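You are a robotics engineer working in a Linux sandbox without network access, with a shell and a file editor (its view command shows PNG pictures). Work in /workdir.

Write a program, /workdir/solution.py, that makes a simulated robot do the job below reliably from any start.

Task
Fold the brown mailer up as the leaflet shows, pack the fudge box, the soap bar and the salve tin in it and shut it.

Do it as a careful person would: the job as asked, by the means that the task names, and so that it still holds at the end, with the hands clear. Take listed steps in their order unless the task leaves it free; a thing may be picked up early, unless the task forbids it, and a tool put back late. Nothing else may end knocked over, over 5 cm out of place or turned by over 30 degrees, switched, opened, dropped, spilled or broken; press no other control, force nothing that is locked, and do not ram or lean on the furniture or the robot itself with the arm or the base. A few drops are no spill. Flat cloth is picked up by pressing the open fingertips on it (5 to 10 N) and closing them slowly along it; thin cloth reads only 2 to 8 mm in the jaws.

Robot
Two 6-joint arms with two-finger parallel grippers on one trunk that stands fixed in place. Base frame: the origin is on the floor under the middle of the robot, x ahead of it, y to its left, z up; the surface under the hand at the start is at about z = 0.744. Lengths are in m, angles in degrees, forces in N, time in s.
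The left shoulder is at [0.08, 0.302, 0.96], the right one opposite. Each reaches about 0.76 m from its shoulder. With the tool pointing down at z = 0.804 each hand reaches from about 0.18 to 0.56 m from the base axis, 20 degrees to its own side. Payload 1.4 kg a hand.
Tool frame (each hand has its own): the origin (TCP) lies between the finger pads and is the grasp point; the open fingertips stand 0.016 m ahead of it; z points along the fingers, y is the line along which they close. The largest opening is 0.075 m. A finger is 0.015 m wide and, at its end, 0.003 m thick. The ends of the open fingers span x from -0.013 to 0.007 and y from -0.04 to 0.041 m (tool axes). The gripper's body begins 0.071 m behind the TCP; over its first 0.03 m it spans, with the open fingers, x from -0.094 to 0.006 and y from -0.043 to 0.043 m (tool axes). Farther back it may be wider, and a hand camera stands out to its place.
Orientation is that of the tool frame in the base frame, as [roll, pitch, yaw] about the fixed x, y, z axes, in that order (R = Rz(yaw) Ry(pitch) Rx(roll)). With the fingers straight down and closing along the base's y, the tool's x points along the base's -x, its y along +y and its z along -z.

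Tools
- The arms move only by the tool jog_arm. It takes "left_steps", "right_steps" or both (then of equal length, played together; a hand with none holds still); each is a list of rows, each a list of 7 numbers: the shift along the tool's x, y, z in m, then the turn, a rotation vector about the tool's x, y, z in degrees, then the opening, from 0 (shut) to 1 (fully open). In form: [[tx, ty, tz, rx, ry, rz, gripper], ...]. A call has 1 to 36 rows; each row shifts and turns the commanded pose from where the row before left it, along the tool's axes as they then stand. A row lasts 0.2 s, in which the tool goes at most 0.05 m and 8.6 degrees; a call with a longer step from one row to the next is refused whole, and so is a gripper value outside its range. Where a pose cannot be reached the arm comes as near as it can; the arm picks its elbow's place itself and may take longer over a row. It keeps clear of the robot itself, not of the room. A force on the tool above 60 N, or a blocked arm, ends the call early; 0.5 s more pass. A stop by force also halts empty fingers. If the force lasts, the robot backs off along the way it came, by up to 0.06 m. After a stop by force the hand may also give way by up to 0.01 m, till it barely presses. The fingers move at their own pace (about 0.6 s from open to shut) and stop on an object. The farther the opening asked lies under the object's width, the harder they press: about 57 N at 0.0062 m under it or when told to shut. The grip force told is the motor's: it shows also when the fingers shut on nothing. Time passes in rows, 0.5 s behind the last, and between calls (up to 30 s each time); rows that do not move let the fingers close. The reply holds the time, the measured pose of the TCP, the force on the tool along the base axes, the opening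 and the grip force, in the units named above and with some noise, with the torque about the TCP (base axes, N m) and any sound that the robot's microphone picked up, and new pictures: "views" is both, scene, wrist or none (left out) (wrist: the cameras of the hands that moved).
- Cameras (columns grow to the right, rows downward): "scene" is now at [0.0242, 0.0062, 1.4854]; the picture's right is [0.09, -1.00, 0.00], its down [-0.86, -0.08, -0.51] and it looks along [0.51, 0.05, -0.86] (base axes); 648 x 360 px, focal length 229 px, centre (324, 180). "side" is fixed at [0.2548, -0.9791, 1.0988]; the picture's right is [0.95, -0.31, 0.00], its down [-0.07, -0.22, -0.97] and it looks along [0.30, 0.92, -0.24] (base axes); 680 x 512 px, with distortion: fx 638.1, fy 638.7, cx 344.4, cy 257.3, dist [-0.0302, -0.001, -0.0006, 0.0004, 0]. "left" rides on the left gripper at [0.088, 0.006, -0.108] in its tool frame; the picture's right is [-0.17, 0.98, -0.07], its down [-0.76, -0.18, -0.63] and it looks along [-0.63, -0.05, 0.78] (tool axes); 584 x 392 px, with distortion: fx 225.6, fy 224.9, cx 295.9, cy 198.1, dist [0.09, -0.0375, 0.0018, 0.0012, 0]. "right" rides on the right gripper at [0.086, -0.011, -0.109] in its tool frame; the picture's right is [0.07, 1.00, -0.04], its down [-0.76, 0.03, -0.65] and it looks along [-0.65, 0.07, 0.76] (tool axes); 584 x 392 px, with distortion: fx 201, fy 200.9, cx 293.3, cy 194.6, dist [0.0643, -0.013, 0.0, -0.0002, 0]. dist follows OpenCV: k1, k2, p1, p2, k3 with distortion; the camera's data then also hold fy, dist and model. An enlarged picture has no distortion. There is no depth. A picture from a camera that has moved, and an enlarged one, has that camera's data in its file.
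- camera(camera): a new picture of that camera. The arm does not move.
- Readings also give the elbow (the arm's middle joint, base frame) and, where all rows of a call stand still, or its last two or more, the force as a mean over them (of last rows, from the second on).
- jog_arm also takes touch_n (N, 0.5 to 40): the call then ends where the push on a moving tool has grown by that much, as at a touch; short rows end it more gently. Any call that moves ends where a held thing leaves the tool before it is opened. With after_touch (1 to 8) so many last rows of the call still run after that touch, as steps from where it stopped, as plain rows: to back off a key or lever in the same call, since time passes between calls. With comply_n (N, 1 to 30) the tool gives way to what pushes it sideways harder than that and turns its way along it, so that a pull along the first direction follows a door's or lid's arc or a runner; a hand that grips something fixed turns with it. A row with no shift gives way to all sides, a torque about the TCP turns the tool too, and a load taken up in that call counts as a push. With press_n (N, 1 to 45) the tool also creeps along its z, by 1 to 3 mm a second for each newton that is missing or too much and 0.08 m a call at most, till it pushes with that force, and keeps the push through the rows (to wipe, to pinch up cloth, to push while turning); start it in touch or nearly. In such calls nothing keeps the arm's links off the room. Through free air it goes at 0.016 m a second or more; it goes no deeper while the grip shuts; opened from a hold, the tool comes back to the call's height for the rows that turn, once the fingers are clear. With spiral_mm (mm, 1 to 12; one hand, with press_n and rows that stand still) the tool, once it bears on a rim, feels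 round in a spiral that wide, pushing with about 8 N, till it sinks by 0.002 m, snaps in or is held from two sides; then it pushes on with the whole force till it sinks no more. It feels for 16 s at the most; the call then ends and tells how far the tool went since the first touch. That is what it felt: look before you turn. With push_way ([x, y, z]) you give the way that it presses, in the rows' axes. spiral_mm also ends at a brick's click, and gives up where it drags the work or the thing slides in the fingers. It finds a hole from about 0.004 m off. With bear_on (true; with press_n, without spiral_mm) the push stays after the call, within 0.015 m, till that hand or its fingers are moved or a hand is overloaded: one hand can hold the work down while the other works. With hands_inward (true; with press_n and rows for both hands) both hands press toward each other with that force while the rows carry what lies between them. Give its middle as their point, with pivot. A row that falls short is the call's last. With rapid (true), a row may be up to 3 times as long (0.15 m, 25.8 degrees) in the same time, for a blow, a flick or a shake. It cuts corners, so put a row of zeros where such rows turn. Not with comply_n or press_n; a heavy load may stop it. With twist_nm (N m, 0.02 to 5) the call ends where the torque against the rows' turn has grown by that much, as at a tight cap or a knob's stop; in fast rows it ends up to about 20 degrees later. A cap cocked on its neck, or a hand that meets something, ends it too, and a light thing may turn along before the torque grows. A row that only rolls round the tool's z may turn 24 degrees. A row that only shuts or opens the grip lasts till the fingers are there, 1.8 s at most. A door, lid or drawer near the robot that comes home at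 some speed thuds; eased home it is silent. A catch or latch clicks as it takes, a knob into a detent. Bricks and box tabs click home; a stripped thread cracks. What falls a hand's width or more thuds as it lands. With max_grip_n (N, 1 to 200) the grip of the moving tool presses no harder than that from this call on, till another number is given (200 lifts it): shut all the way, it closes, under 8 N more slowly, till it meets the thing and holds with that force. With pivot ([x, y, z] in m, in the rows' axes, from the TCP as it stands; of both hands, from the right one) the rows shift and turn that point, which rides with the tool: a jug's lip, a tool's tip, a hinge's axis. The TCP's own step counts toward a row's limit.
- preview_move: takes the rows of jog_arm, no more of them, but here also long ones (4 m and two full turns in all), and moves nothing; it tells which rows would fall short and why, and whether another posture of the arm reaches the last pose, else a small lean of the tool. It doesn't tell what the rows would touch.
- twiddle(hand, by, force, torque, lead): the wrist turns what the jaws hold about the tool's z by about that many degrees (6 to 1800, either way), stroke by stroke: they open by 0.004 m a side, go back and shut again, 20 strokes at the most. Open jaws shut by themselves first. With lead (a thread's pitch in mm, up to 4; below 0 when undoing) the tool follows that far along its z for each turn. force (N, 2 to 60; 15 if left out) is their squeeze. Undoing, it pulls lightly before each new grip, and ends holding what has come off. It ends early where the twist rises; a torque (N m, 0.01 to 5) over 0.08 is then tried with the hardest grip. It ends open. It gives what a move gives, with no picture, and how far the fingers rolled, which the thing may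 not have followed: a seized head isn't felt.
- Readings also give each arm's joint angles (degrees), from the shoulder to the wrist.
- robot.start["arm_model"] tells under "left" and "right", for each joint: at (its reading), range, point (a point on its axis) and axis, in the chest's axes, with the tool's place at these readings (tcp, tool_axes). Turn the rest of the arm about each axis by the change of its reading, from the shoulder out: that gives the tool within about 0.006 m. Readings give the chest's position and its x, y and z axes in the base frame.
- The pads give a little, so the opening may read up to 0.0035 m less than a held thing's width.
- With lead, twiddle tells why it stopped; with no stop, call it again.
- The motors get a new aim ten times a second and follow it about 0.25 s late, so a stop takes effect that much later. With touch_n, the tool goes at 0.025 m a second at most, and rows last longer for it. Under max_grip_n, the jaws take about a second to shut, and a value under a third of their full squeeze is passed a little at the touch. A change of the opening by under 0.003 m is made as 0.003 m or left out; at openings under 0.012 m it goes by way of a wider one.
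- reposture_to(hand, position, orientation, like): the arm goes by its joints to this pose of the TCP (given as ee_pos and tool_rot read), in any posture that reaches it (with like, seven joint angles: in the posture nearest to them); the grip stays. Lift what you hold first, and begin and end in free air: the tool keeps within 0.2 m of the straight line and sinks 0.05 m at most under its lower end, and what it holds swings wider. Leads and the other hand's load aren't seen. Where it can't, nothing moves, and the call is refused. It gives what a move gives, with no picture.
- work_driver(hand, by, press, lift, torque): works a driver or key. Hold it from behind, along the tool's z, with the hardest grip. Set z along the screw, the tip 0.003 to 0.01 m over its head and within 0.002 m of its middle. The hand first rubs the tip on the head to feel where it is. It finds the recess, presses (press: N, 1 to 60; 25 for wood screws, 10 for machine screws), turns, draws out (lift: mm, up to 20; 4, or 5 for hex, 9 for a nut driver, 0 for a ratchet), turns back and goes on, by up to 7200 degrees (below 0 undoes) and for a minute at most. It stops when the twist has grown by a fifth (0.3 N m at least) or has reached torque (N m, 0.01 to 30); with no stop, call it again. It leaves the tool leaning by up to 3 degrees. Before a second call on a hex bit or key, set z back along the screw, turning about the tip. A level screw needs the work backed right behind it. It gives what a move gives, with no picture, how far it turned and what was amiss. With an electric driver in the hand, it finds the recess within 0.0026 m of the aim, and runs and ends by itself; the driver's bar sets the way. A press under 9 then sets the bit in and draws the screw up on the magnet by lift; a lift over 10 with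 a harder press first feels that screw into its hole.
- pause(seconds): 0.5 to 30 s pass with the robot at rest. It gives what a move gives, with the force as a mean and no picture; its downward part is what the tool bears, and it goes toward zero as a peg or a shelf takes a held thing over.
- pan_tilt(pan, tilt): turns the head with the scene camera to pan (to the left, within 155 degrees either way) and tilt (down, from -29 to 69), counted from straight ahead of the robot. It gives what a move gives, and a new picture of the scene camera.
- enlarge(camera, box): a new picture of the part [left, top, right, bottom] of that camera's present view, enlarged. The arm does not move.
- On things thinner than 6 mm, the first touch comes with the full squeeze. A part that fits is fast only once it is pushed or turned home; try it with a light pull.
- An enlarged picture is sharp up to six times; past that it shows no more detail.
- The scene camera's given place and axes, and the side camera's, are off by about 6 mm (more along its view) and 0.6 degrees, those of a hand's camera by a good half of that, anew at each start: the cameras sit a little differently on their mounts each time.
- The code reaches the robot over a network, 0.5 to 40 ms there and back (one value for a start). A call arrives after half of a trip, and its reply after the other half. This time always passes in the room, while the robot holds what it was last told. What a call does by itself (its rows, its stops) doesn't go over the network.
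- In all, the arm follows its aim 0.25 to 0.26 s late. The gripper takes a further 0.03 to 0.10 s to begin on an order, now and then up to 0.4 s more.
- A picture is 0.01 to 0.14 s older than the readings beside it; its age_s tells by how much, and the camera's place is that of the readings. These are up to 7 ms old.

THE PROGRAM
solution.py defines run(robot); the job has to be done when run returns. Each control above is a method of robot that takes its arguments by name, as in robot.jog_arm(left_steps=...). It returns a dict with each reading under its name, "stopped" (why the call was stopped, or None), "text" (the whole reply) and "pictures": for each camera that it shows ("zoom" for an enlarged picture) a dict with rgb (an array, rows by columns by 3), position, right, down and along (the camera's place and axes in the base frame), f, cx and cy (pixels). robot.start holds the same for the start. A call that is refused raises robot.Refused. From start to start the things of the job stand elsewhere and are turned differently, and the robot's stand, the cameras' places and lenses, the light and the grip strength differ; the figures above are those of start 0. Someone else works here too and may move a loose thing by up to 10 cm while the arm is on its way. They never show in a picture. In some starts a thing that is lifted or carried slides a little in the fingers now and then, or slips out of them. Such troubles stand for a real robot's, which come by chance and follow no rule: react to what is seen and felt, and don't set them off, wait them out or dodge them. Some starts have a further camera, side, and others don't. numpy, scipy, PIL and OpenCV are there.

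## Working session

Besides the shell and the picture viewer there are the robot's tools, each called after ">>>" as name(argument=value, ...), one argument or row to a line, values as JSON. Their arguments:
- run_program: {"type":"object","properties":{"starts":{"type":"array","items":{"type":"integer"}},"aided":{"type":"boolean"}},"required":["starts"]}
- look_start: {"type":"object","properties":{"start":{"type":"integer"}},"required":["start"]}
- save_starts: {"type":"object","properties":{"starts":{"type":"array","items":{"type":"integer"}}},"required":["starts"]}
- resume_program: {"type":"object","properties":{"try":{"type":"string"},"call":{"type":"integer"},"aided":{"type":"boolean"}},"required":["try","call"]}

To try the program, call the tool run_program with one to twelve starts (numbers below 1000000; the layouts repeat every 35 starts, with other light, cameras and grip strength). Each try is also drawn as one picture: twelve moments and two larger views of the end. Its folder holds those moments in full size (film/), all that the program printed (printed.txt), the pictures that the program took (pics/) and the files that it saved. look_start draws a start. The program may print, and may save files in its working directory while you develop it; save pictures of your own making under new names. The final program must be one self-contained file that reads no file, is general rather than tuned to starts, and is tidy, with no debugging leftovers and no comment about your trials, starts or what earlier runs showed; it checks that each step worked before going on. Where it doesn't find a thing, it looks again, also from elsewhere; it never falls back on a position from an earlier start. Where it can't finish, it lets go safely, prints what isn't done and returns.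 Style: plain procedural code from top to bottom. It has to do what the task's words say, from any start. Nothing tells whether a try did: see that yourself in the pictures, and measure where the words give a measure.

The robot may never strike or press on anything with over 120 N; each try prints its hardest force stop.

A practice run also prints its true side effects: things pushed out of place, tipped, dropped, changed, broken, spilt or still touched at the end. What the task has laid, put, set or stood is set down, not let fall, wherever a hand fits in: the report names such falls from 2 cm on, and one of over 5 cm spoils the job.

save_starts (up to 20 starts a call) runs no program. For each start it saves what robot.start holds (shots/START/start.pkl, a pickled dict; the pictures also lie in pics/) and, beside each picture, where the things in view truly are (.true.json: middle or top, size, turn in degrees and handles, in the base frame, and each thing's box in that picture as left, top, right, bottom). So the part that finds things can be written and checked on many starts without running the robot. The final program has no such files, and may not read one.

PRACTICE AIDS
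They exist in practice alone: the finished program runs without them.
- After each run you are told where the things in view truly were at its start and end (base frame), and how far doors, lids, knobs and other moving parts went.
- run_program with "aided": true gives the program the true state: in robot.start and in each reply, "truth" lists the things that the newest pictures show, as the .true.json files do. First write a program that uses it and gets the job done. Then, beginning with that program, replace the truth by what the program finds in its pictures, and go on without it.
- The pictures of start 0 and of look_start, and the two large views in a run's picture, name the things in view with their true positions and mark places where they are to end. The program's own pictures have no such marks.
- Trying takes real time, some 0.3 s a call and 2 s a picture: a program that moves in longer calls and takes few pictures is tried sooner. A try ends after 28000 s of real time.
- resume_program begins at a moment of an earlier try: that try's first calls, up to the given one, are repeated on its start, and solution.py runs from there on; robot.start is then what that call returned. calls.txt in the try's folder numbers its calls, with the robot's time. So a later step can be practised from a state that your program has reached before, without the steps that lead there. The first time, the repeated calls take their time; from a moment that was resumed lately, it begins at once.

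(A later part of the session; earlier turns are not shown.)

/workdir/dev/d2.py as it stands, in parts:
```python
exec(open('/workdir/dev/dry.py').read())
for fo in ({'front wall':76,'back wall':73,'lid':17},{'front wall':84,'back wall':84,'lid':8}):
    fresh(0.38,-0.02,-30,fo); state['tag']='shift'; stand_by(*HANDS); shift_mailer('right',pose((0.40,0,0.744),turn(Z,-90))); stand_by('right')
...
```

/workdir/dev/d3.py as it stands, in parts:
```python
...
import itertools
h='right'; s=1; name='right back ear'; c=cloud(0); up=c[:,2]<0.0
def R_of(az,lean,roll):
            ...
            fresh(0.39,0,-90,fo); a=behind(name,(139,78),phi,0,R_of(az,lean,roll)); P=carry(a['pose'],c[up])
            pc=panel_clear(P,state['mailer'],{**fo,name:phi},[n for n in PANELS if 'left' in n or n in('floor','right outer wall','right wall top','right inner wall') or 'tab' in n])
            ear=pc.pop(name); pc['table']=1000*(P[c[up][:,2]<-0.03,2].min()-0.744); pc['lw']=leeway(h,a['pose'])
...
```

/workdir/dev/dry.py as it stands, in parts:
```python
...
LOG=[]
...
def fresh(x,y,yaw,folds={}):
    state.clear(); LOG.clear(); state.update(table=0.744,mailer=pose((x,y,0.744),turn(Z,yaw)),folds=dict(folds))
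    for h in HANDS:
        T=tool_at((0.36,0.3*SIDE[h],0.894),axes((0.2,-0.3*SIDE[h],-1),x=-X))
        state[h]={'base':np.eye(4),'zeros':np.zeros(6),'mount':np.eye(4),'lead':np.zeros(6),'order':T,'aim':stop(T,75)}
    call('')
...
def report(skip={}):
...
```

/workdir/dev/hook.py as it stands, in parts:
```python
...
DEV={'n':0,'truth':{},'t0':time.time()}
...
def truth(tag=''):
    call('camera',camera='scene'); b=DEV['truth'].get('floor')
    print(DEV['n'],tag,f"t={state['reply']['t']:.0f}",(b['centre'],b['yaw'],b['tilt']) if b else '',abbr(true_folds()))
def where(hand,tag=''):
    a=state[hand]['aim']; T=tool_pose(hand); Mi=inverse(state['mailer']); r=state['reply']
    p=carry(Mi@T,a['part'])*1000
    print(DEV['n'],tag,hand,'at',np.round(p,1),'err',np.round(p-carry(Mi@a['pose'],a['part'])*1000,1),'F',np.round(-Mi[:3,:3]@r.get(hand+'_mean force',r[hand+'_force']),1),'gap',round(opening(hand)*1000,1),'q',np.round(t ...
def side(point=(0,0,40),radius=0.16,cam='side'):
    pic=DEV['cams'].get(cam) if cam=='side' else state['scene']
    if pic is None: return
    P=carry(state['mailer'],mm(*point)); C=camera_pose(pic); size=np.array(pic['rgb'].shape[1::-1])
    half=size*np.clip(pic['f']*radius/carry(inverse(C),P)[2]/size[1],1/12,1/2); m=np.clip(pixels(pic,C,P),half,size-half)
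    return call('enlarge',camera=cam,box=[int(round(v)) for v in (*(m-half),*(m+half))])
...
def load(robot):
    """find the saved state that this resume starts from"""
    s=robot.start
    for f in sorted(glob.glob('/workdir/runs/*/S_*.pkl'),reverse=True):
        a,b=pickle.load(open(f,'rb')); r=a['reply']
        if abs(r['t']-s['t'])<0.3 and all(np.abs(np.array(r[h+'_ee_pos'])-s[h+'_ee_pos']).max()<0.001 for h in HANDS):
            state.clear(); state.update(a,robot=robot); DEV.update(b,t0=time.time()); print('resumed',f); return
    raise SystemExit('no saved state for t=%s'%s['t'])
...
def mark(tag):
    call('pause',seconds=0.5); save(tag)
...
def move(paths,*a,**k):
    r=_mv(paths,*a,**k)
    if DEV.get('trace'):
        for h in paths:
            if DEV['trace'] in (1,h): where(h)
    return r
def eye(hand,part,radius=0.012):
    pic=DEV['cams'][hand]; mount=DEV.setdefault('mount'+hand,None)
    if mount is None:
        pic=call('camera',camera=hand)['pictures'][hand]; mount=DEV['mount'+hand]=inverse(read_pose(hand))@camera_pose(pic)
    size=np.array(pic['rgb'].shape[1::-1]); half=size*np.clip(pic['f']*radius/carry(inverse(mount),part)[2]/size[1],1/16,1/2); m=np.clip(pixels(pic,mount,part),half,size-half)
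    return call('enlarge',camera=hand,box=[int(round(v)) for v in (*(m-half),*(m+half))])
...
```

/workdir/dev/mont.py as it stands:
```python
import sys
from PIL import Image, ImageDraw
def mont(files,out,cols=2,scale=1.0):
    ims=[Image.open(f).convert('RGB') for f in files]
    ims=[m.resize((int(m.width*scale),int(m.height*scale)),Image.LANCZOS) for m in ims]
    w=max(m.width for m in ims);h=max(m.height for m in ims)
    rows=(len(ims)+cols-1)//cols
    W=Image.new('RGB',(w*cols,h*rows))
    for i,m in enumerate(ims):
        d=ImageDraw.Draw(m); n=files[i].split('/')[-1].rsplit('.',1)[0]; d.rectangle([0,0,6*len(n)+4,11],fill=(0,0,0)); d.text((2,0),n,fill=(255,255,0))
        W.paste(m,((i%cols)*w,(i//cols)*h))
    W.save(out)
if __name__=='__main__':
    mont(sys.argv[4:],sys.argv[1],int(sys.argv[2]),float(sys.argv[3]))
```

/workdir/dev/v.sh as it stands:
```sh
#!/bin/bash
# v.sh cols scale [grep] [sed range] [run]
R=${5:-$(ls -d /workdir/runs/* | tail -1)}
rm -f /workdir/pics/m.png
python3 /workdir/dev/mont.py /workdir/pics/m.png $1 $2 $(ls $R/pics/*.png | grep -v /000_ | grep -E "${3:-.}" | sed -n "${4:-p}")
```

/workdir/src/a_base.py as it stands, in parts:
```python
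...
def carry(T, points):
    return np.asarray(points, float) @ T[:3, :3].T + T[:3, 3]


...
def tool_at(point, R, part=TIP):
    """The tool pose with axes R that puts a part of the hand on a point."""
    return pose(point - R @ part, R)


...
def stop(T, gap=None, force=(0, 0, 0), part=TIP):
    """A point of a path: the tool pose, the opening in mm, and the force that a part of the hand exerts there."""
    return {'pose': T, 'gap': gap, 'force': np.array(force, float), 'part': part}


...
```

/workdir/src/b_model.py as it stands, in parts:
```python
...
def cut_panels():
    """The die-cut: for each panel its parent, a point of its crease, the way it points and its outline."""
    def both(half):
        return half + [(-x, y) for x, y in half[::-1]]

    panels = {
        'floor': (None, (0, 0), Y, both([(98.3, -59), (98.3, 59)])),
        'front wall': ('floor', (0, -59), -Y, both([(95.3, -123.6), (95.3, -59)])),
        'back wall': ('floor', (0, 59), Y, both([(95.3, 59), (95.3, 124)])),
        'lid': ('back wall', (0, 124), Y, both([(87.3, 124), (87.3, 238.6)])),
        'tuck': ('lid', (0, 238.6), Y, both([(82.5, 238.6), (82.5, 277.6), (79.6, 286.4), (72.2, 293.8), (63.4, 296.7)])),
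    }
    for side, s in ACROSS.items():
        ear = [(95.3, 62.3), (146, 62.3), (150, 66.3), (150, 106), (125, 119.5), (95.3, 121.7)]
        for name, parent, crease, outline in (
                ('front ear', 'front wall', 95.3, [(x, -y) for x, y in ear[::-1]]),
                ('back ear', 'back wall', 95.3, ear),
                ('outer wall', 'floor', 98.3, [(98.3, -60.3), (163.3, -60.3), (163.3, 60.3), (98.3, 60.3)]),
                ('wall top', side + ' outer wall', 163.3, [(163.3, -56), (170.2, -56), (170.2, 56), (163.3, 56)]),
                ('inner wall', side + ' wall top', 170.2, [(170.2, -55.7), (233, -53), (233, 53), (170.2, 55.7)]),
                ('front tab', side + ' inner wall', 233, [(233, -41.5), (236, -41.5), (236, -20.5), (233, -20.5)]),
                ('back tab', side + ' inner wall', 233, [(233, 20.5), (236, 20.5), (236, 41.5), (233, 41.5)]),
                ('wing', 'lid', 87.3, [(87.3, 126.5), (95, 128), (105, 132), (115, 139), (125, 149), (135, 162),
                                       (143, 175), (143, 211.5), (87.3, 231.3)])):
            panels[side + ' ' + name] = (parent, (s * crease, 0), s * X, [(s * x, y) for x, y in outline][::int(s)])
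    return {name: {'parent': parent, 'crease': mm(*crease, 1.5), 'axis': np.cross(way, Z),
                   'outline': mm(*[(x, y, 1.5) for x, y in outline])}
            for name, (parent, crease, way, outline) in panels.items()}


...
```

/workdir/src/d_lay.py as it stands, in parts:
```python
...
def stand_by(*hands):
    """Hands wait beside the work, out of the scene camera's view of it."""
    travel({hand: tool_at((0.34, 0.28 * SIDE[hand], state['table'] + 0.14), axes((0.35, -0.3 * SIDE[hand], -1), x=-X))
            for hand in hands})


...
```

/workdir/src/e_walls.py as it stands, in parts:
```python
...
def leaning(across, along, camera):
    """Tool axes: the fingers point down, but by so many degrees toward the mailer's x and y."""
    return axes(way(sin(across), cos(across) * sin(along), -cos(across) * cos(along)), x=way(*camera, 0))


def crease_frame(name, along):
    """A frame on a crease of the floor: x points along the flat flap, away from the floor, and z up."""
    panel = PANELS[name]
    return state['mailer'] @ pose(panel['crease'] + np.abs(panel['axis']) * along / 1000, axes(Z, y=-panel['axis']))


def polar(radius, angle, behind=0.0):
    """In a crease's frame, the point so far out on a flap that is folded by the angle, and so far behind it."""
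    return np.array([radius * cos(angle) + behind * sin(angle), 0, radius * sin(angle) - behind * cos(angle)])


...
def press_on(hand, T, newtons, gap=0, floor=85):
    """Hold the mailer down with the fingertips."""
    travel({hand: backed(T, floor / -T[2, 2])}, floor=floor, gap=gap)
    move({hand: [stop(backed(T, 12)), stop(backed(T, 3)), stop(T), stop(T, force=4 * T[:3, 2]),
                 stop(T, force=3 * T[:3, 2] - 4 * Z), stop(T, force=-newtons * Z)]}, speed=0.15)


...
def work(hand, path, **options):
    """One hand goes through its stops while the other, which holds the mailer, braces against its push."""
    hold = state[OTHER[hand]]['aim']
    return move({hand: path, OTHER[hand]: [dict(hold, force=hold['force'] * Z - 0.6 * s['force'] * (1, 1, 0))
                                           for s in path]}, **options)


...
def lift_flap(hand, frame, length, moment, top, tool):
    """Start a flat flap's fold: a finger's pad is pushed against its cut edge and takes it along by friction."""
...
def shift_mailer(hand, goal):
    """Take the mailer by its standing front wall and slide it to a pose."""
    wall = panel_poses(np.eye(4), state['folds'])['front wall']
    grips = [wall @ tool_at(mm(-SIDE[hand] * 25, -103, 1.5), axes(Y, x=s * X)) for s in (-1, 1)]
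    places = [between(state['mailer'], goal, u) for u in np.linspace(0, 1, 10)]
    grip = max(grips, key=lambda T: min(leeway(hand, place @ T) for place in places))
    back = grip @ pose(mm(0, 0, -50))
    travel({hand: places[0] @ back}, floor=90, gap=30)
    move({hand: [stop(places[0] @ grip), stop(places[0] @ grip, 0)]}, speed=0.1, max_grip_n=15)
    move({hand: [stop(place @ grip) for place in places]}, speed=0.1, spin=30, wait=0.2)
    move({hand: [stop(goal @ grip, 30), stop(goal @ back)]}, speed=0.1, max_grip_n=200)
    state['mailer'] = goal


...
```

View /workdir/pics/m.png

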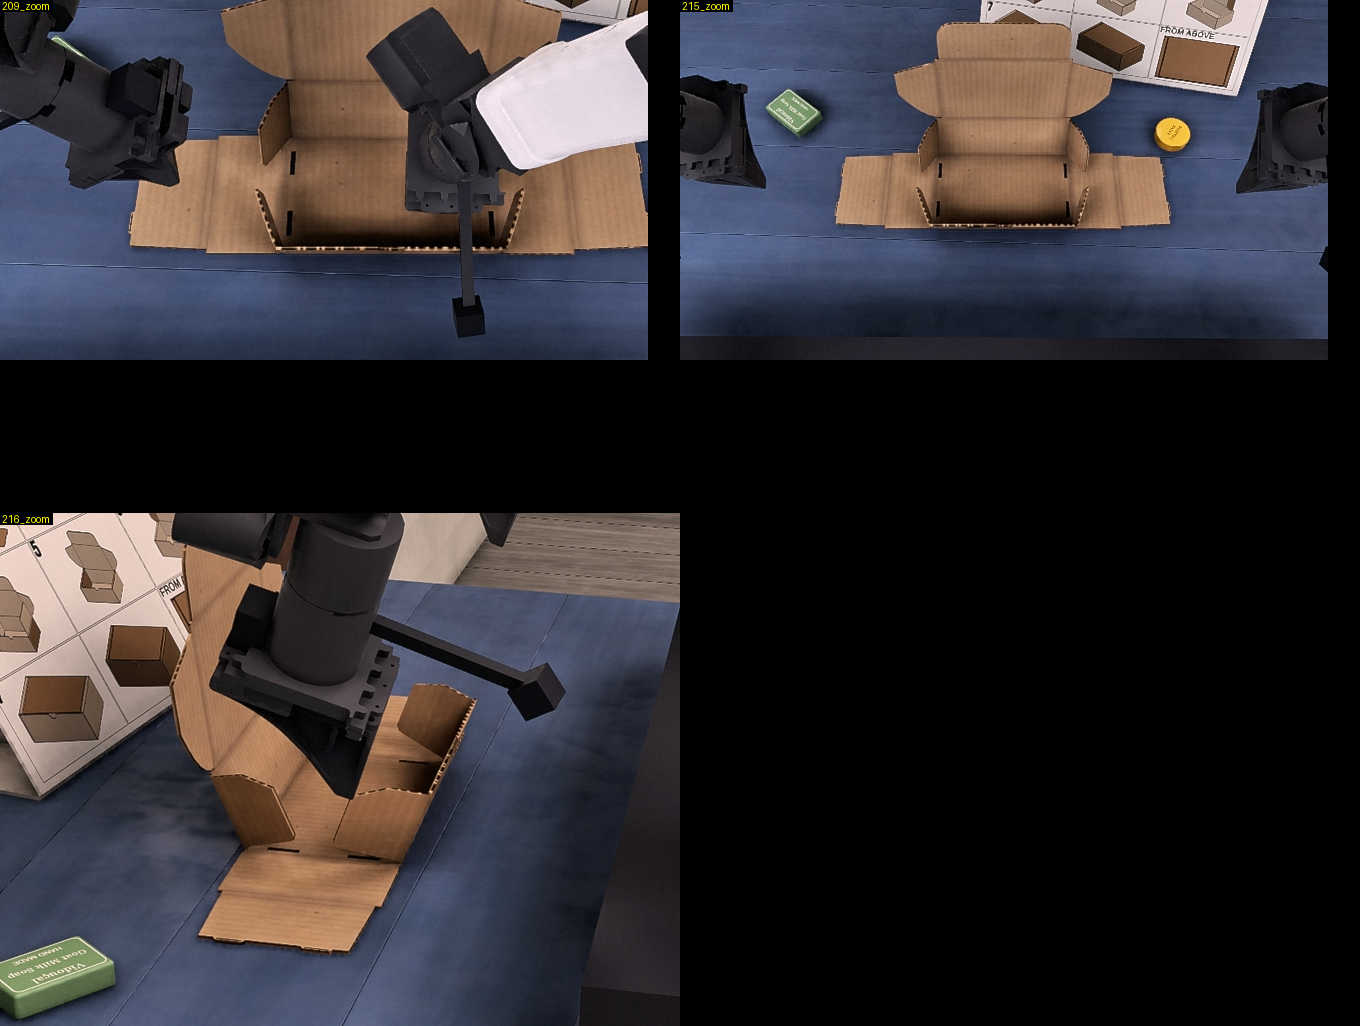

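```bash
cd /workdir
cat > src/f_sides.py <<'EOF'


def roll_stop(hand, outer, fold, newtons, gap=0.0, reach=44):
    """The stop at which a fingertip on the inner wall holds the outer wall, and the double crease, at these angles."""
    frame = crease_frame(hand + ' outer wall', -6)
    R = leaning(-ACROSS[hand] * np.interp(outer + fold, (60, 130), (30, 0)), 30, (0, -1))
    point = polar(65, outer) + polar(6.9, outer + fold / 2) + polar(reach, outer + fold, 1.5)
    part = pad(R, -frame[:3, 0], gap + np.interp(outer + fold, (160, 200), (5, 0)))
    pull = np.interp(fold, (15, 30, 60, 115, 135, 160), (0, -0.5, -0.5, 0.4, 0.4, 0))
    return dict(stop(tool_at(carry(frame, mm(*point)), R, part), gap,
                     frame[:3, :3] @ polar(pull * newtons, outer + fold, -newtons), part),
                folds={hand + ' outer wall': outer, hand + ' wall top': fold / 2, hand + ' inner wall': fold / 2})


def hold_floor(hand, newtons):
    s = ACROSS[hand]
    press_on(hand, tool_at(on(s * 40, -5, 3), leaning(-s * 27, 0, (s, 0))), newtons)


def lift_side(hand):
    s = ACROSS[hand]
    return lift_flap(hand, crease_frame(hand + ' outer wall', -6), 134.7, 0.15, 45,
                     lambda a: leaning(-s * np.clip(a, 6, 25), np.interp(a, (5, 45), (0, 25)), (0, -1)))
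EOF
cat > dev/d4.py <<'EOF'
exec(open('/workdir/dev/dry.py').read())
for fw,bw,lid in ((70,67,16),(86,86,5)):
  for h in ('right','left'):
    fo={'front wall':fw,'back wall':bw,'lid':lid}; fo.update({f'{a} {b} ear':70 for a in HANDS for b in ALONG})
    if h=='left': fo.update({'right '+n:90 for n in ('front ear','back ear','outer wall','wall top','inner wall')})
    fresh(0.40,0,-90,fo); stand_by(*HANDS); LOG.clear(); state['tag']='hold'; hold_floor(OTHER[h],18)
    state['tag']='lift'; lift_side(h)
    state['tag']='in'; move({h:[roll_stop(h,22,0,0,reach=85),roll_stop(h,8,0,0,reach=78),roll_stop(h,9,0,0)]})
    state['tag']='raise'; work(h,[roll_stop(h,a,15*min(1,a/35),1.3*min(1,a/35)) for a in range(12,93,8)])
    state['tag']='roll'; work(h,[roll_stop(h,92,f,np.interp(f,(15,36),(1.3,3.2)),np.interp(f,(30,75,100,115),(0,60,60,52))) for f in range(20,116,8)])
    state['tag']='tuck'; work(h,[roll_stop(h,90,f,3.2,10+44*sin(f)) for f in range(120,181,10)])
    print(fw,bw,h); report(); 
EOF
python3 dev/d4.py
```

```text
70 67 right
hold left 19 leeway 49 [-4, 0, 125, 37, 71, -8] hands 234 table 42 {'floor': 9}
lift right 31 leeway 43 [5, 14, 132, 6, 67, 16] hands 113 table 45 {'right inner wall': 11, 'right wing': 1}
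lift left 24 leeway 63 [33, 45, 108, 25, 72, -54] hands 113 table 42 {'floor': 9}
in right 4 leeway 36 [-3, 26, 139, -14, 59, 13] hands 193 table 41 {}
raise right 11 leeway 36 [-3, 23, 139, -11, 58, 14] hands 70 table 51 {}
raise left 11 leeway 63 [33, 45, 108, 25, 72, -54] hands 70 table 42 {'floor': 9}
roll right 12 leeway 56 [35, 13, 118, 18, 98, 35] hands 13 table 93 {'right front ear': 8}
roll left 12 leeway 63 [33, 45, 108, 25, 72, -54] hands 13 table 42 {'floor': 9}
tuck right 7 leeway 51 [35, 27, 124, 7, 110, 31] hands 14 table 59 {'right front ear': 0}
tuck left 7 leeway 62 [32, 45, 108, 26, 74, -54] hands 33 table 42 {'floor': 9}
70 67 left
hold right 19 leeway 49 [-4, 0, 125, 37, 71, -8] hands 234 table 42 {'floor': 9, 'right front ear': 9, 'right back ear': 10, 'right wall top': 7, 'right inner wall': 7}
lift left 31 leeway 43 [5, 14, 132, 6, 67, 16] hands 113 table 45 {'left inner wall': 11, 'left wing': 1}
lift right 24 leeway 63 [33, 45, 108, 25, 72, -54] hands 113 table 42 {'floor': 9, 'right front ear': 9, 'right back ear': 10, 'right wall top': 7, 'right inner wall': 8}
in left 4 leeway 36 [-3, 26, 139, -14, 59, 13] hands 193 table 41 {}
raise left 11 leeway 36 [-3, 23, 139, -11, 58, 14] hands 70 table 51 {}
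raise right 11 leeway 63 [33, 45, 108, 25, 72, -54] hands 70 table 42 {'floor': 9, 'right front ear': 9, 'right back ear': 10, 'right wall top': 7, 'right inner wall': 8}
roll left 12 leeway 56 [35, 13, 118, 18, 98, 35] hands 13 table 93 {'left front ear': 8}
roll right 12 leeway 63 [33, 45, 108, 25, 72, -54] hands 13 table 42 {'floor': 9, 'right front ear': 9, 'right back ear': 10, 'right wall top': 7, 'right inner wall': 8}
tuck left 7 leeway 51 [35, 27, 124, 7, 110, 31] hands 14 table 59 {'left front ear': 0}
tuck right 7 leeway 62 [32, 45, 108, 26, 74, -54] hands 33 table 42 {'floor': 9, 'right front ear': 9, 'right back ear': 10, 'right wall top': 7, 'right inner wall': 8}
86 86 right
hold left 19 leeway 49 [-4, 0, 125, 37, 71, -8] hands 234 table 42 {'floor': 9, 'front wall': 9, 'tuck': 7}
lift right 31 leeway 43 [5, 14, 132, 6, 67, 16] hands 113 table 45 {'right inner wall': 11, 'right wing': 1}
lift left 24 leeway 63 [33, 45, 108, 25, 72, -54] hands 113 table 42 {'floor': 9, 'front wall': 9}
in right 4 leeway 36 [-3, 26, 139, -14, 59, 13] hands 193 table 41 {}
raise right 11 leeway 36 [-3, 23, 139, -11, 58, 14] hands 70 table 51 {}
raise left 11 leeway 63 [33, 45, 108, 25, 72, -54] hands 70 table 42 {'floor': 9, 'front wall': 9}
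roll right 12 leeway 56 [35, 13, 118, 18, 98, 35] hands 13 table 93 {'right front ear': 8}
roll left 12 leeway 63 [33, 45, 108, 25, 72, -54] hands 13 table 42 {'floor': 9, 'front wall': 9}
tuck right 7 leeway 51 [35, 27, 124, 7, 110, 31] hands 14 table 59 {'right front ear': 0, 'right back ear': 9}
tuck left 7 leeway 62 [32, 45, 108, 26, 74, -54] hands 33 table 42 {'floor': 9, 'front wall': 9}
86 86 left
hold right 19 leeway 49 [-4, 0, 125, 37, 71, -8] hands 234 table 42 {'floor': 9, 'front wall': 9, 'tuck': 7, 'right front ear': 12, 'right back ear': 12, 'right wall top': 7, 'right inner wall': 7}
lift left 31 leeway 43 [5, 14, 132, 6, 67, 16] hands 113 table 45 {'left inner wall': 11, 'left wing': 1}
lift right 24 leeway 63 [33, 45, 108, 25, 72, -54] hands 113 table 42 {'floor': 9, 'front wall': 9, 'right wall top': 7, 'right inner wall': 8}
in left 4 leeway 36 [-3, 26, 139, -14, 59, 13] hands 193 table 41 {}
raise left 11 leeway 36 [-3, 23, 139, -11, 58, 14] hands 70 table 51 {}
raise right 11 leeway 63 [33, 45, 108, 25, 72, -54] hands 70 table 42 {'floor': 9, 'front wall': 9, 'right wall top': 7, 'right inner wall': 8}
roll left 12 leeway 56 [35, 13, 118, 18, 98, 35] hands 13 table 93 {'left front ear': 8}
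roll right 12 leeway 63 [33, 45, 108, 25, 72, -54] hands 13 table 42 {'floor': 9, 'front wall': 9, 'right wall top': 7, 'right inner wall': 8}
tuck left 7 leeway 51 [35, 27, 124, 7, 110, 31] hands 14 table 59 {'left front ear': 0, 'left back ear': 9}
tuck right 7 leeway 62 [32, 45, 108, 26, 74, -54] hands 33 table 42 {'floor': 9, 'front wall': 9, 'right wall top': 7, 'right inner wall': 8}
```

```bash
cd /workdir && sed -i 's/np.interp(a, (5, 45), (0, 25))/np.interp(a, (3, 25), (6, 30))/' src/f_sides.py && python3 dev/d4.py | grep "^lift" | head -2; cat > solution.py <<'EOF'
exec(open('/workdir/dev/hook.py').read())
def run(robot):
    load(robot); h='left'; s=ACROSS[h]
    def look(t=''): side((s*90,0,50),0.11); truth(t)
    hold_floor(OTHER[h],18); where(OTHER[h]); DEV['trace']=h
    ok=lift_side(h); look()
    if not ok: return
    move({h:[roll_stop(h,22,0,0,reach=85),roll_stop(h,8,0,0,reach=78),roll_stop(h,9,0,0)]})
    work(h,[roll_stop(h,a,15*min(1,a/35),1.3*min(1,a/35)) for a in range(12,93,8)]); look(); mark('up')
    for a,b in ((20,61),(68,93),(100,117)):
        work(h,[roll_stop(h,92,f,np.interp(f,(15,36),(1.3,3.2)),np.interp(f,(30,75,100,115),(0,60,60,52))) for f in range(a,b,8)]); look()
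    mark('roll')
    for a,b in ((120,141),(150,161),(170,181)):
        work(h,[roll_stop(h,90,f,3.2*(180-f)/60,10+44*sin(f)) for f in range(a,b,10)],max_grip_n=20); look()
EOF
```

```text
lift right 31 leeway 37 [5, 11, 138, -1, 67, 18] hands 113 table 44 {'right inner wall': 10, 'right front tab': 11, 'right wing': 6}
lift left 24 leeway 63 [33, 45, 108, 25, 72, -54] hands 113 table 42 {'floor': 9}
```

>>> resume_program(
  try="039_start8",
  call=180,
  aided=true,
)

```text
start 8: the program ran to its end; ended at 286 s after 33 calls; force stops 0; side effects: farm box is still touched; farm box left front ear is still touched; picture: runs/040_start8/film.png
truly, at the start (base frame, m): brown mailer middle [0.368, 0.042, 0.74], turned 1.0 degrees; fudge box middle [0.269, 0.498, 0.75], turned 164.0 degrees; brown mailer inside top [0.368, 0.046, 0.742], turned 1.0 degrees; soap bar middle [0.511, 0.309, 0.749], turned 45.0 degrees; salve tin middle [0.492, -0.259, 0.748], turned 139.0 degrees; brown mailer left front ear middle [0.248, -0.05, 0.74], turned to -0.0 degrees (shut 90.0, open 0.0); brown mailer left outer wall middle [0.237, 0.04, 0.74], turned to -0.0 degrees (shut 90.0, open 0.0); brown mailer front wall middle [0.369, -0.049, 0.74], turned to 0.0 degrees (shut 90.0, open 0.0); brown mailer left wall top middle [0.201, 0.039, 0.74], turned to -0.0 degrees (shut 90.0, open 0.0); brown mailer left inner wall middle [0.166, 0.038, 0.74], turned to -0.0 degrees (shut 90.0, open 0.0); brown mailer left back ear middle [0.245, 0.13, 0.74], turned to 0.0 degrees (shut 90.0, open 0.0); brown mailer lid middle [0.364, 0.223, 0.74], turned to -0.0 degrees (shut 90.0, open 0.0); brown mailer back wall middle [0.366, 0.134, 0.74], turned to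 -0.0 degrees (shut 90.0, open 0.0); brown mailer left lid wing middle [0.253, 0.222, 0.74], turned to 0.0 degrees (shut 90.0, open 0.0); brown mailer tuck flap middle [0.363, 0.31, 0.74], turned to -0.0 degrees (shut 90.0, open 0.0); brown mailer right front ear middle [0.491, -0.046, 0.74], turned to -0.0 degrees (shut 90.0, open 0.0)
truly, at the end (base frame, m): brown mailer middle [0.399, -0.012, 0.74], turned -90.0 degrees; fudge box middle [0.269, 0.498, 0.75], turned 164.0 degrees; brown mailer inside top [0.403, -0.012, 0.742], turned -90.0 degrees; soap bar middle [0.525, 0.309, 0.749], turned 51.0 degrees; salve tin middle [0.489, -0.267, 0.748], turned 142.0 degrees; brown mailer left front ear middle [0.353, 0.085, 0.779], turned to 84.4 degrees (shut 90.0, open 0.0); brown mailer left outer wall middle [0.398, 0.119, 0.743], turned to 4.6 degrees (shut 90.0, open 0.0); brown mailer left back ear middle [0.447, 0.093, 0.779], turned to 67.3 degrees (shut 90.0, open 0.0); brown mailer right front ear middle [0.352, -0.116, 0.778], turned to 70.7 degrees (shut 90.0, open 0.0); brown mailer left wall top middle [0.398, 0.155, 0.746], turned to 5.8 degrees (shut 90.0, open 0.0); brown mailer right back ear middle [0.448, -0.117, 0.779], turned to 65.7 degrees (shut 90.0, open 0.0); brown mailer right outer wall middle [0.399, -0.143, 0.741], turned to 0.3 degrees (shut 90.0, open 0.0); brown mailer front wall middle [0.328, -0.012, 0.771], turned to 69.4 degrees (shut 90.0, open 0.0); brown mailer back wall middle [0.471, -0.012, 0.77], turned to 66.6 degrees (shut 90.0, open 0.0); brown mailer left inner wall middle [0.398, 0.189, 0.753], turned to 0.2 degrees (shut 90.0, open 0.0); brown mailer right wall top middle [0.399, -0.179, 0.741], turned to -0.2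 degrees (shut 90.0, open 0.0)
truly, parts that move: brown mailer left front ear turns from 90 (shut) to 0 (open) degrees: -0 at the start, -0.9 to 133.5 on the way, 84.4 at the end; brown mailer left outer wall turns from 90 (shut) to 0 (open) degrees: -0 at the start, -0 to 4.7 on the way, 4.6 at the end; brown mailer front wall turns from 90 (shut) to 0 (open) degrees: 0 at the start, 0 to 76.5 on the way, 69.4 at the end; brown mailer left wall top turns from 90 (shut) to 0 (open) degrees: -0 at the start, -0 to 5.8 on the way, 5.8 at the end; brown mailer left inner wall turns from 90 (shut) to 0 (open) degrees: -0 at the start, -1.5 to 0.2 on the way, 0.2 at the end; brown mailer left back ear turns from 90 (shut) to 0 (open) degrees: 0 at the start, 0 to 132 on the way, 67.3 at the end; brown mailer lid turns from 90 (shut) to 0 (open) degrees: -0 at the start, -0 to 17 on the way, 16.4 at the end; brown mailer back wall turns from 90 (shut) to 0 (open) degrees: -0 at the start, -0 to 72.9 on the way, 66.6 at the end
 38. 109.  19.  67. -54.]
183  left at [-199.3   -4.8   54.5] err [ 1.4  1.2 -1. ] F [ 1.4  3.6 -0.3] gap 74.7 q [ 15.  29. 109.  34.  86.  15.]
184  left at [-236.6   -6.9   -0.7] err [ 0.4 -0.9 -0.7] F [ 0.7  2.8 -7.8] gap 74.7 q [ 15.  37. 112.  25.  85.  16.]
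185  left at [-228.    -7.5   -0.3] err [ 5.  -1.5 -0.3] F [ 7. -2. -5.] gap 75.0 q [ 16.  37. 111.  25.  84.  16.]
186  left at [-184.   -11.2   95.3] err [10.6 -5.2 -0.4] F [ 1.4 -0.9  1.5] gap 74.7 q [ 14.   7. 134.   5.  70.  26.]
187  left at [-236.1   -5.9   56.4] err [ 0.2  0.1 -0.2] F [-1.1 -3.   1.6] gap 74.7 q [  5.  13. 139.  -2.  68.  18.]
189  t=271 ([0.399, -0.012, 0.74], -90.0, 0) lfe=68 low=5 fw=70 lwt=4 liw=-2 lbe=67 l=16 bw=67 t=1 rfe=71 rbe=66
190  left at [-265.3   -5.8   -8.3] err [-19.    0.2  -4.3] F [ 8.1  1.  -1.1] gap 0.0 q [ -2.  28. 140. -16.  64.  15.]
191  left at [-74.2  -6.9 117.7] err [ 9.2 -0.9  1.9] F [2.1 2.8 0.6] gap 0.0 q [ 35.  14. 120.  16.  97.  36.]
193  t=275 ([0.399, -0.012, 0.74], -90.0, 0) lfe=68 low=5 fw=70 lwt=4 liw=-1 lbe=67 l=16 bw=67 t=1 rfe=71 rbe=66
SAVED up at call 194 t=276 real=26
195  left at [-63.4 -18.4  79.5] err [ -9.1 -12.4 -14.8] F [-0.7  0.7 -0.4] gap 39.8 q [ 40.  23. 114.  24. 108.  37.]
197  t=278 ([0.399, -0.012, 0.74], -90.0, 0) lfe=68 low=5 fw=70 lwt=6 liw=-1 lbe=67 l=16 bw=67 t=1 rfe=71 rbe=66
198  left at [-56.  -19.   55.1] err [ -9.1 -13.  -14.4] F [ 1.   0.7 -1. ] gap 60.3 q [ 40.  26. 116.  19. 108.  36.]
200  t=280 ([0.399, -0.012, 0.74], -90.0, 0) lfe=68 low=5 fw=70 lwt=6 lbe=67 l=16 bw=67 t=1 rfe=71 rbe=66
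201  left at [-63.2 -19.5  35.6] err [-12.7 -13.5 -15. ] F [ 0.7 -0.3 -0.4] gap 52.2 q [ 40.  29. 117.  15. 109.  37.]
203  t=281 ([0.399, -0.012, 0.74], -90.0, 0) lfe=70 low=5 fw=70 lwt=6 lbe=67 l=16 bw=67 t=1 rfe=71 rbe=66
SAVED roll at call 204 t=282 real=37
205  left at [-77.2 -15.7  25.1] err [-14.8  -9.7 -11. ] F [ 0.2  0.4 -0.2] gap 40.3 q [ 40.  30. 119.  11. 109.  36.]
207  t=284 ([0.399, -0.012, 0.74], -90.0, 0) lfe=71 low=5 fw=69 lwt=6 lbe=67 l=16 bw=67 t=1 rfe=71 rbe=66
208  left at [-84.1 -10.6  21.1] err [-9.  -4.6 -5.7] F [-1.2 -2.4  0.5] gap 25.3 q [ 39.  30. 121.   7. 109.  36.]
210  t=285 ([0.399, -0.012, 0.74], -90.0, 0) lfe=77 low=5 fw=69 lwt=6 lbe=67 l=16 bw=67 t=1 rfe=71 rbe=66
211  left at [-87.1  -8.4  19.1] err [-1.  -2.4 -3.4] F [ 2.7  2.3 -0.6] gap 10.3 q [ 38.  30. 122.   5. 108.  35.]
213  t=286 ([0.399, -0.012, 0.74], -90.0, 0) lfe=84 low=5 fw=69 lwt=6 lbe=67 l=16 bw=67 t=1 rfe=71 rbe=66
```

```bash
cd /workdir && dev/v.sh 3 0.7 zoom
```

```text
(no output)
```

View /workdir/pics/m.png

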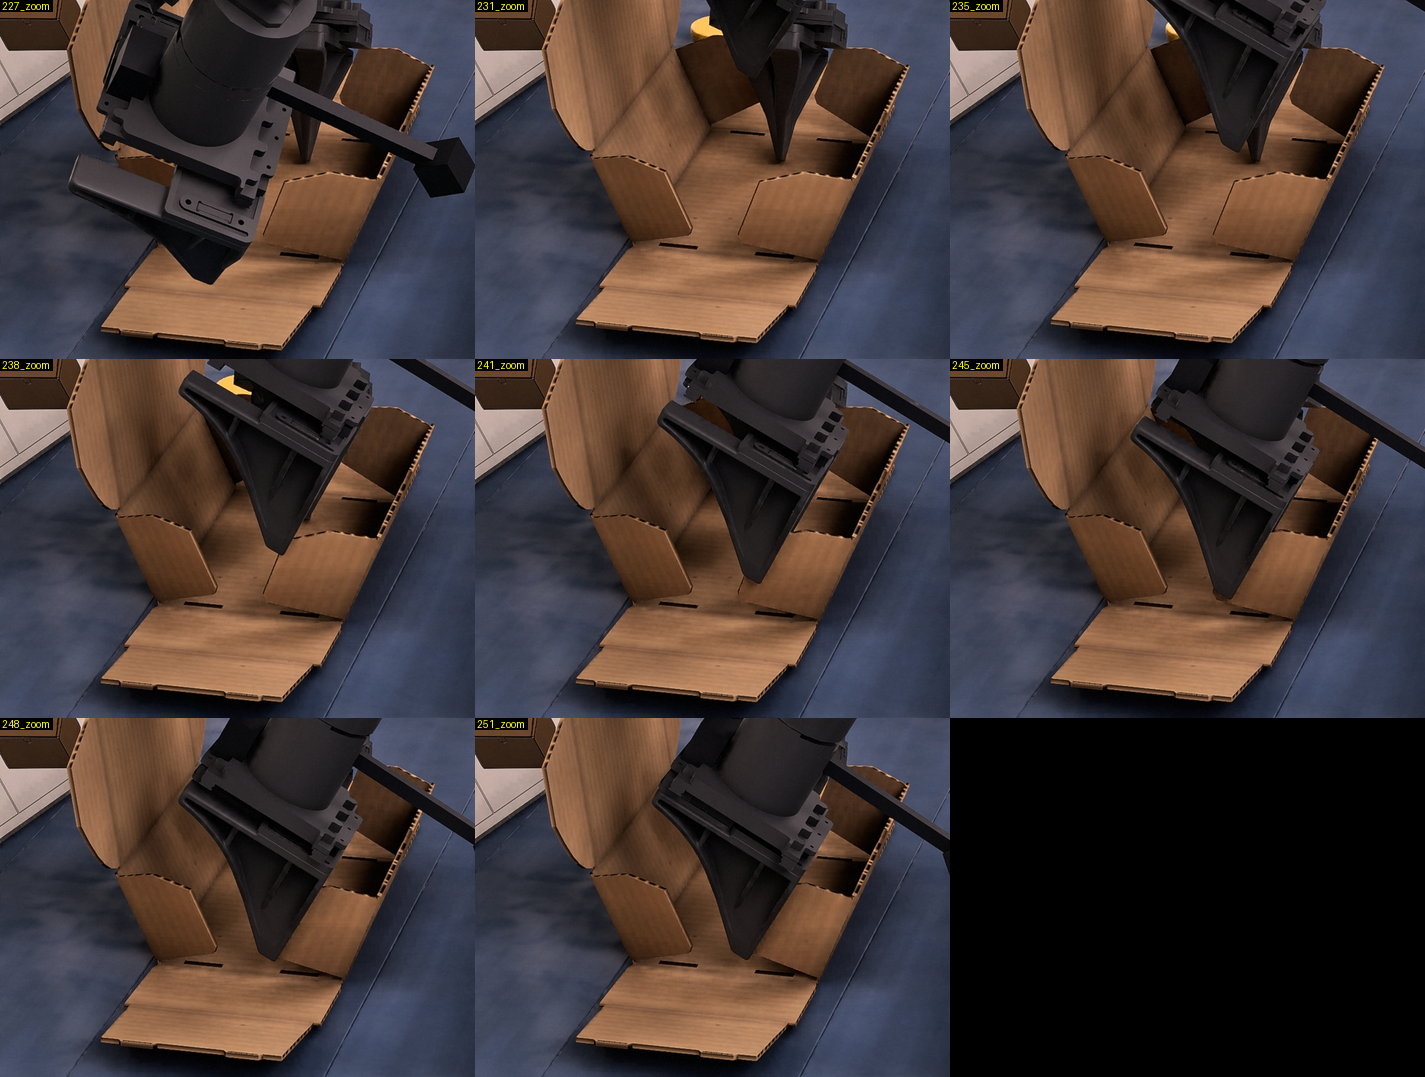

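```bash
cd /workdir && ls runs/040_start8/film; grep -n . runs/040_start8/calls.txt | sed -n '181,192p'; python3 dev/mont.py pics/m.png 3 0.6 $(ls runs/040_start8/film/*.png | sed -n '4,9p')
```

```text
00_178s.png
01_189s.png
02_214s.png
03_227s.png
04_254s.png
05_269s.png
06_275s.png
07_278s.png
08_281s.png
09_284s.png
10_286s.png
11_286s.png
181:181 259.4 s jog_arm
182:182 261.8 s jog_arm
183:183 262.9 s jog_arm
184:184 264.5 s jog_arm
185:185 266.4 s jog_arm
186:186 269.4 s jog_arm
187:187 271.0 s jog_arm
188:188 271.0 s enlarge
189:189 271.1 s camera
190:190 272.4 s jog_arm
191:191 275.2 s jog_arm
192:192 275.3 s enlarge
```

View /workdir/pics/m.png

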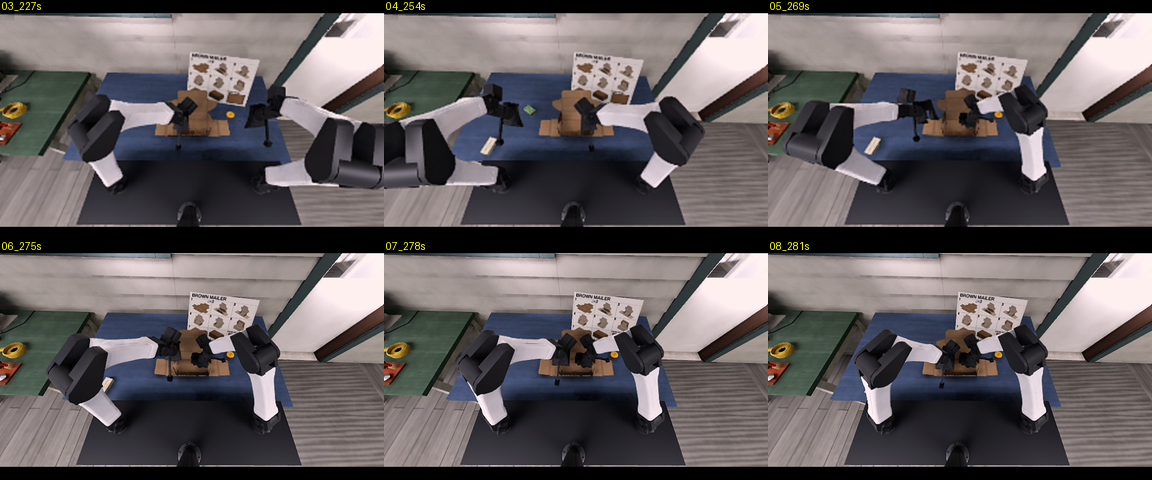

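```bash
cd /workdir && cat > solution.py <<'EOF'
exec(open('/workdir/dev/hook.py').read())
_w=work
def work(h,path,**k):
    if len(path)==11:
        mark('edge')
        for s in path[:8]:
            _w(h,[s],**k); eye(h,s['part'],0.015); truth()
        raise SystemExit
    return _w(h,path,**k)
def run(robot):
    load(robot); h='left'; s=ACROSS[h]
    hold_floor(OTHER[h],18); where(OTHER[h]); DEV['trace']=h
    try: lift_side(h)
    except SystemExit: pass
EOF
```

```text
(no output)
```

>>> resume_program(
  try="039_start8",
  call=180,
  aided=true,
)

```text
start 8: the program ran to its end; ended at 274 s after 31 calls; force stops 0; side effects: farm box is still touched; farm box left inner is still touched; picture: runs/041_start8/film.png
truly, at the start (base frame, m): brown mailer middle [0.368, 0.042, 0.74], turned 1.0 degrees; fudge box middle [0.269, 0.498, 0.75], turned 164.0 degrees; brown mailer inside top [0.368, 0.046, 0.742], turned 1.0 degrees; soap bar middle [0.511, 0.309, 0.749], turned 45.0 degrees; salve tin middle [0.492, -0.259, 0.748], turned 139.0 degrees; brown mailer left front ear middle [0.248, -0.05, 0.74], turned to -0.0 degrees (shut 90.0, open 0.0); brown mailer left outer wall middle [0.237, 0.04, 0.74], turned to -0.0 degrees (shut 90.0, open 0.0); brown mailer front wall middle [0.369, -0.049, 0.74], turned to 0.0 degrees (shut 90.0, open 0.0); brown mailer left wall top middle [0.201, 0.039, 0.74], turned to -0.0 degrees (shut 90.0, open 0.0); brown mailer left inner wall middle [0.166, 0.038, 0.74], turned to -0.0 degrees (shut 90.0, open 0.0); brown mailer left back ear middle [0.245, 0.13, 0.74], turned to 0.0 degrees (shut 90.0, open 0.0); brown mailer lid middle [0.364, 0.223, 0.74], turned to -0.0 degrees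 (shut 90.0, open 0.0); brown mailer back wall middle [0.366, 0.134, 0.74], turned to -0.0 degrees (shut 90.0, open 0.0); brown mailer left lid wing middle [0.253, 0.222, 0.74], turned to 0.0 degrees (shut 90.0, open 0.0); brown mailer tuck flap middle [0.363, 0.31, 0.74], turned to -0.0 degrees (shut 90.0, open 0.0); brown mailer right front ear middle [0.491, -0.046, 0.74], turned to -0.0 degrees (shut 90.0, open 0.0)
truly, at the end (base frame, m): brown mailer middle [0.399, -0.012, 0.74], turned -90.0 degrees; fudge box middle [0.269, 0.498, 0.75], turned 164.0 degrees; brown mailer inside top [0.403, -0.012, 0.742], turned -90.0 degrees; soap bar middle [0.525, 0.309, 0.749], turned 51.0 degrees; salve tin middle [0.489, -0.267, 0.748], turned 142.0 degrees; brown mailer left inner wall middle [0.398, 0.178, 0.783], turned to 14.6 degrees (shut 90.0, open 0.0); brown mailer right front ear middle [0.352, -0.115, 0.778], turned to 70.8 degrees (shut 90.0, open 0.0); brown mailer right back ear middle [0.448, -0.117, 0.779], turned to 65.8 degrees (shut 90.0, open 0.0); brown mailer right outer wall middle [0.399, -0.143, 0.741], turned to 0.3 degrees (shut 90.0, open 0.0); brown mailer left wall top middle [0.398, 0.153, 0.758], turned to 16.8 degrees (shut 90.0, open 0.0); brown mailer front wall middle [0.328, -0.012, 0.771], turned to 69.5 degrees (shut 90.0, open 0.0); brown mailer back wall middle [0.471, -0.011, 0.77], turned to 66.6 degrees (shut 90.0, open 0.0); brown mailer left front ear middle [0.351, 0.093, 0.778], turned to 68.3 degrees (shut 90.0, open 0.0); brown mailer left outer wall middle [0.398, 0.118, 0.748], turned to 14.3 degrees (shut 90.0, open 0.0); brown mailer right wall top middle [0.399, -0.178, 0.741], turned to -0.2 degrees (shut 90.0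, open 0.0); brown mailer left back ear middle [0.447, 0.094, 0.779], turned to 67.3 degrees (shut 90.0, open 0.0)
truly, parts that move: brown mailer left front ear turns from 90 (shut) to 0 (open) degrees: -0 at the start, -0 to 68.3 on the way, 68.3 at the end; brown mailer left outer wall turns from 90 (shut) to 0 (open) degrees: -0 at the start, -0 to 14.3 on the way, 14.3 at the end; brown mailer front wall turns from 90 (shut) to 0 (open) degrees: 0 at the start, 0 to 69.5 on the way, 69.5 at the end; brown mailer left wall top turns from 90 (shut) to 0 (open) degrees: -0 at the start, -0 to 16.8 on the way, 16.8 at the end; brown mailer left inner wall turns from 90 (shut) to 0 (open) degrees: -0 at the start, -0 to 14.6 on the way, 14.6 at the end; brown mailer left back ear turns from 90 (shut) to 0 (open) degrees: 0 at the start, 0 to 67.3 on the way, 67.3 at the end; brown mailer lid turns from 90 (shut) to 0 (open) degrees: -0 at the start, -0 to 16.4 on the way, 16.4 at the end; brown mailer back wall turns from 90 (shut) to 0 (open) degrees: -0 at the start, -0 to 66.6 on the way, 66.6 at the end
resumed /workdir/runs/039_start8/S_earsleft.pkl
182  right at [40.9 -7.9  3.2] err [ 0.9 -2.9  0.2] F [  0.8  -0.4 -19.3] gap 0.0 q [ 34.  38. 109.  19.  67. -54.]
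183  left at [-199.3   -4.8   54.5] err [ 1.4  1.2 -1. ] F [ 1.4  3.6 -0.3] gap 74.7 q [ 15.  29. 109.  34.  86.  15.]
184  left at [-236.    -7.1   -0.5] err [ 1.  -1.1 -0.5] F [ 0.7 -2.  -9.2] gap 75.0 q [ 15.  37. 112.  25.  85.  16.]
185  left at [-230.1   -7.5   -0.6] err [ 2.9 -1.5 -0.6] F [ 7.4  0.6 -6.5] gap 75.0 q [ 15.  37. 111.  26.  85.  16.]
SAVED edge at call 186 t=267 real=11
187  left at [-229.6   -6.6    0.6] err [ 3.4 -0.6  0.6] F [ 2.5 -2.8  1.5] gap 75.0 q [ 15.  37. 111.  26.  85.  16.]
190  t=268 ([0.399, -0.012, 0.74], -90.0, 0) lfe=68 fw=70 lbe=67 l=16 bw=67 t=1 rfe=71 rbe=66
191  left at [-229.1   -6.3    8.6] err [ 3.8 -0.3  1.5] F [4.7 1.2 1.3] gap 75.0 q [ 16.  36. 111.  27.  85.  16.]
193  t=269 ([0.399, -0.012, 0.74], -90.0, 0) lfe=68 low=2 fw=70 lwt=1 liw=1 lbe=67 l=16 bw=67 t=1 rfe=71 rbe=66
194  left at [-229.    -6.7   15.6] err [ 3.4 -0.7  1.5] F [ 2.7 -3.9  1.5] gap 75.0 q [ 16.  32. 115.  23.  86.  17.]
196  t=270 ([0.399, -0.012, 0.74], -90.0, 0) lfe=68 low=4 fw=70 lwt=3 liw=2 lbe=67 l=16 bw=67 t=1 rfe=71 rbe=66
197  left at [-227.7   -6.9   24.8] err [ 3.5 -0.9  1.4] F [ 2.4 -1.1  1.9] gap 75.0 q [ 15.  27. 121.  18.  83.  17.]
199  t=271 ([0.399, -0.012, 0.74], -90.0, 0) lfe=68 low=5 fw=70 lwt=5 liw=5 lbe=67 l=16 bw=67 t=1 rfe=71 rbe=66
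200  left at [-225.    -7.6   35.9] err [ 3.8 -1.6  1. ] F [ 3.8  1.4 -0.2] gap 75.0 q [ 13.  21. 128.  11.  79.  18.]
202  t=272 ([0.399, -0.012, 0.74], -90.0, 0) lfe=68 low=7 fw=70 lwt=8 liw=8 lbe=67 l=16 bw=67 t=1 rfe=71 rbe=66
203  left at [-221.9   -8.1   46.9] err [ 3.5 -2.1  0.7] F [ 2.4 -1.4 -0.1] gap 75.0 q [ 10.  17. 134.   4.  74.  19.]
205  t=273 ([0.399, -0.012, 0.74], -90.0, 0) lfe=68 low=9 fw=70 lwt=11 liw=10 lbe=67 l=16 bw=67 t=1 rfe=71 rbe=66
206  left at [-217.7   -8.7   56.6] err [ 3.3 -2.7 -0.4] F [ 3.7 -2.4 -0.4] gap 75.0 q [  8.  13. 139.  -3.  68.  21.]
208  t=273 ([0.399, -0.012, 0.74], -90.0, 0) lfe=68 low=11 fw=70 lwt=13 liw=13 lbe=67 l=16 bw=67 t=1 rfe=71 rbe=66
209  left at [-210.5   -8.9   68.1] err [ 5.2 -2.9  0.6] F [2.8 1.4 0.8] gap 75.0 q [  9.  11. 138.  -0.  69.  22.]
211  t=274 ([0.399, -0.012, 0.74], -90.0, 0) lfe=68 low=14 fw=70 lwt=17 liw=15 lbe=67 l=16 bw=67 t=1 rfe=71 rbe=66
```

```bash
cd /workdir && dev/v.sh 4 0.55 zoom
```

```text
(no output)
```

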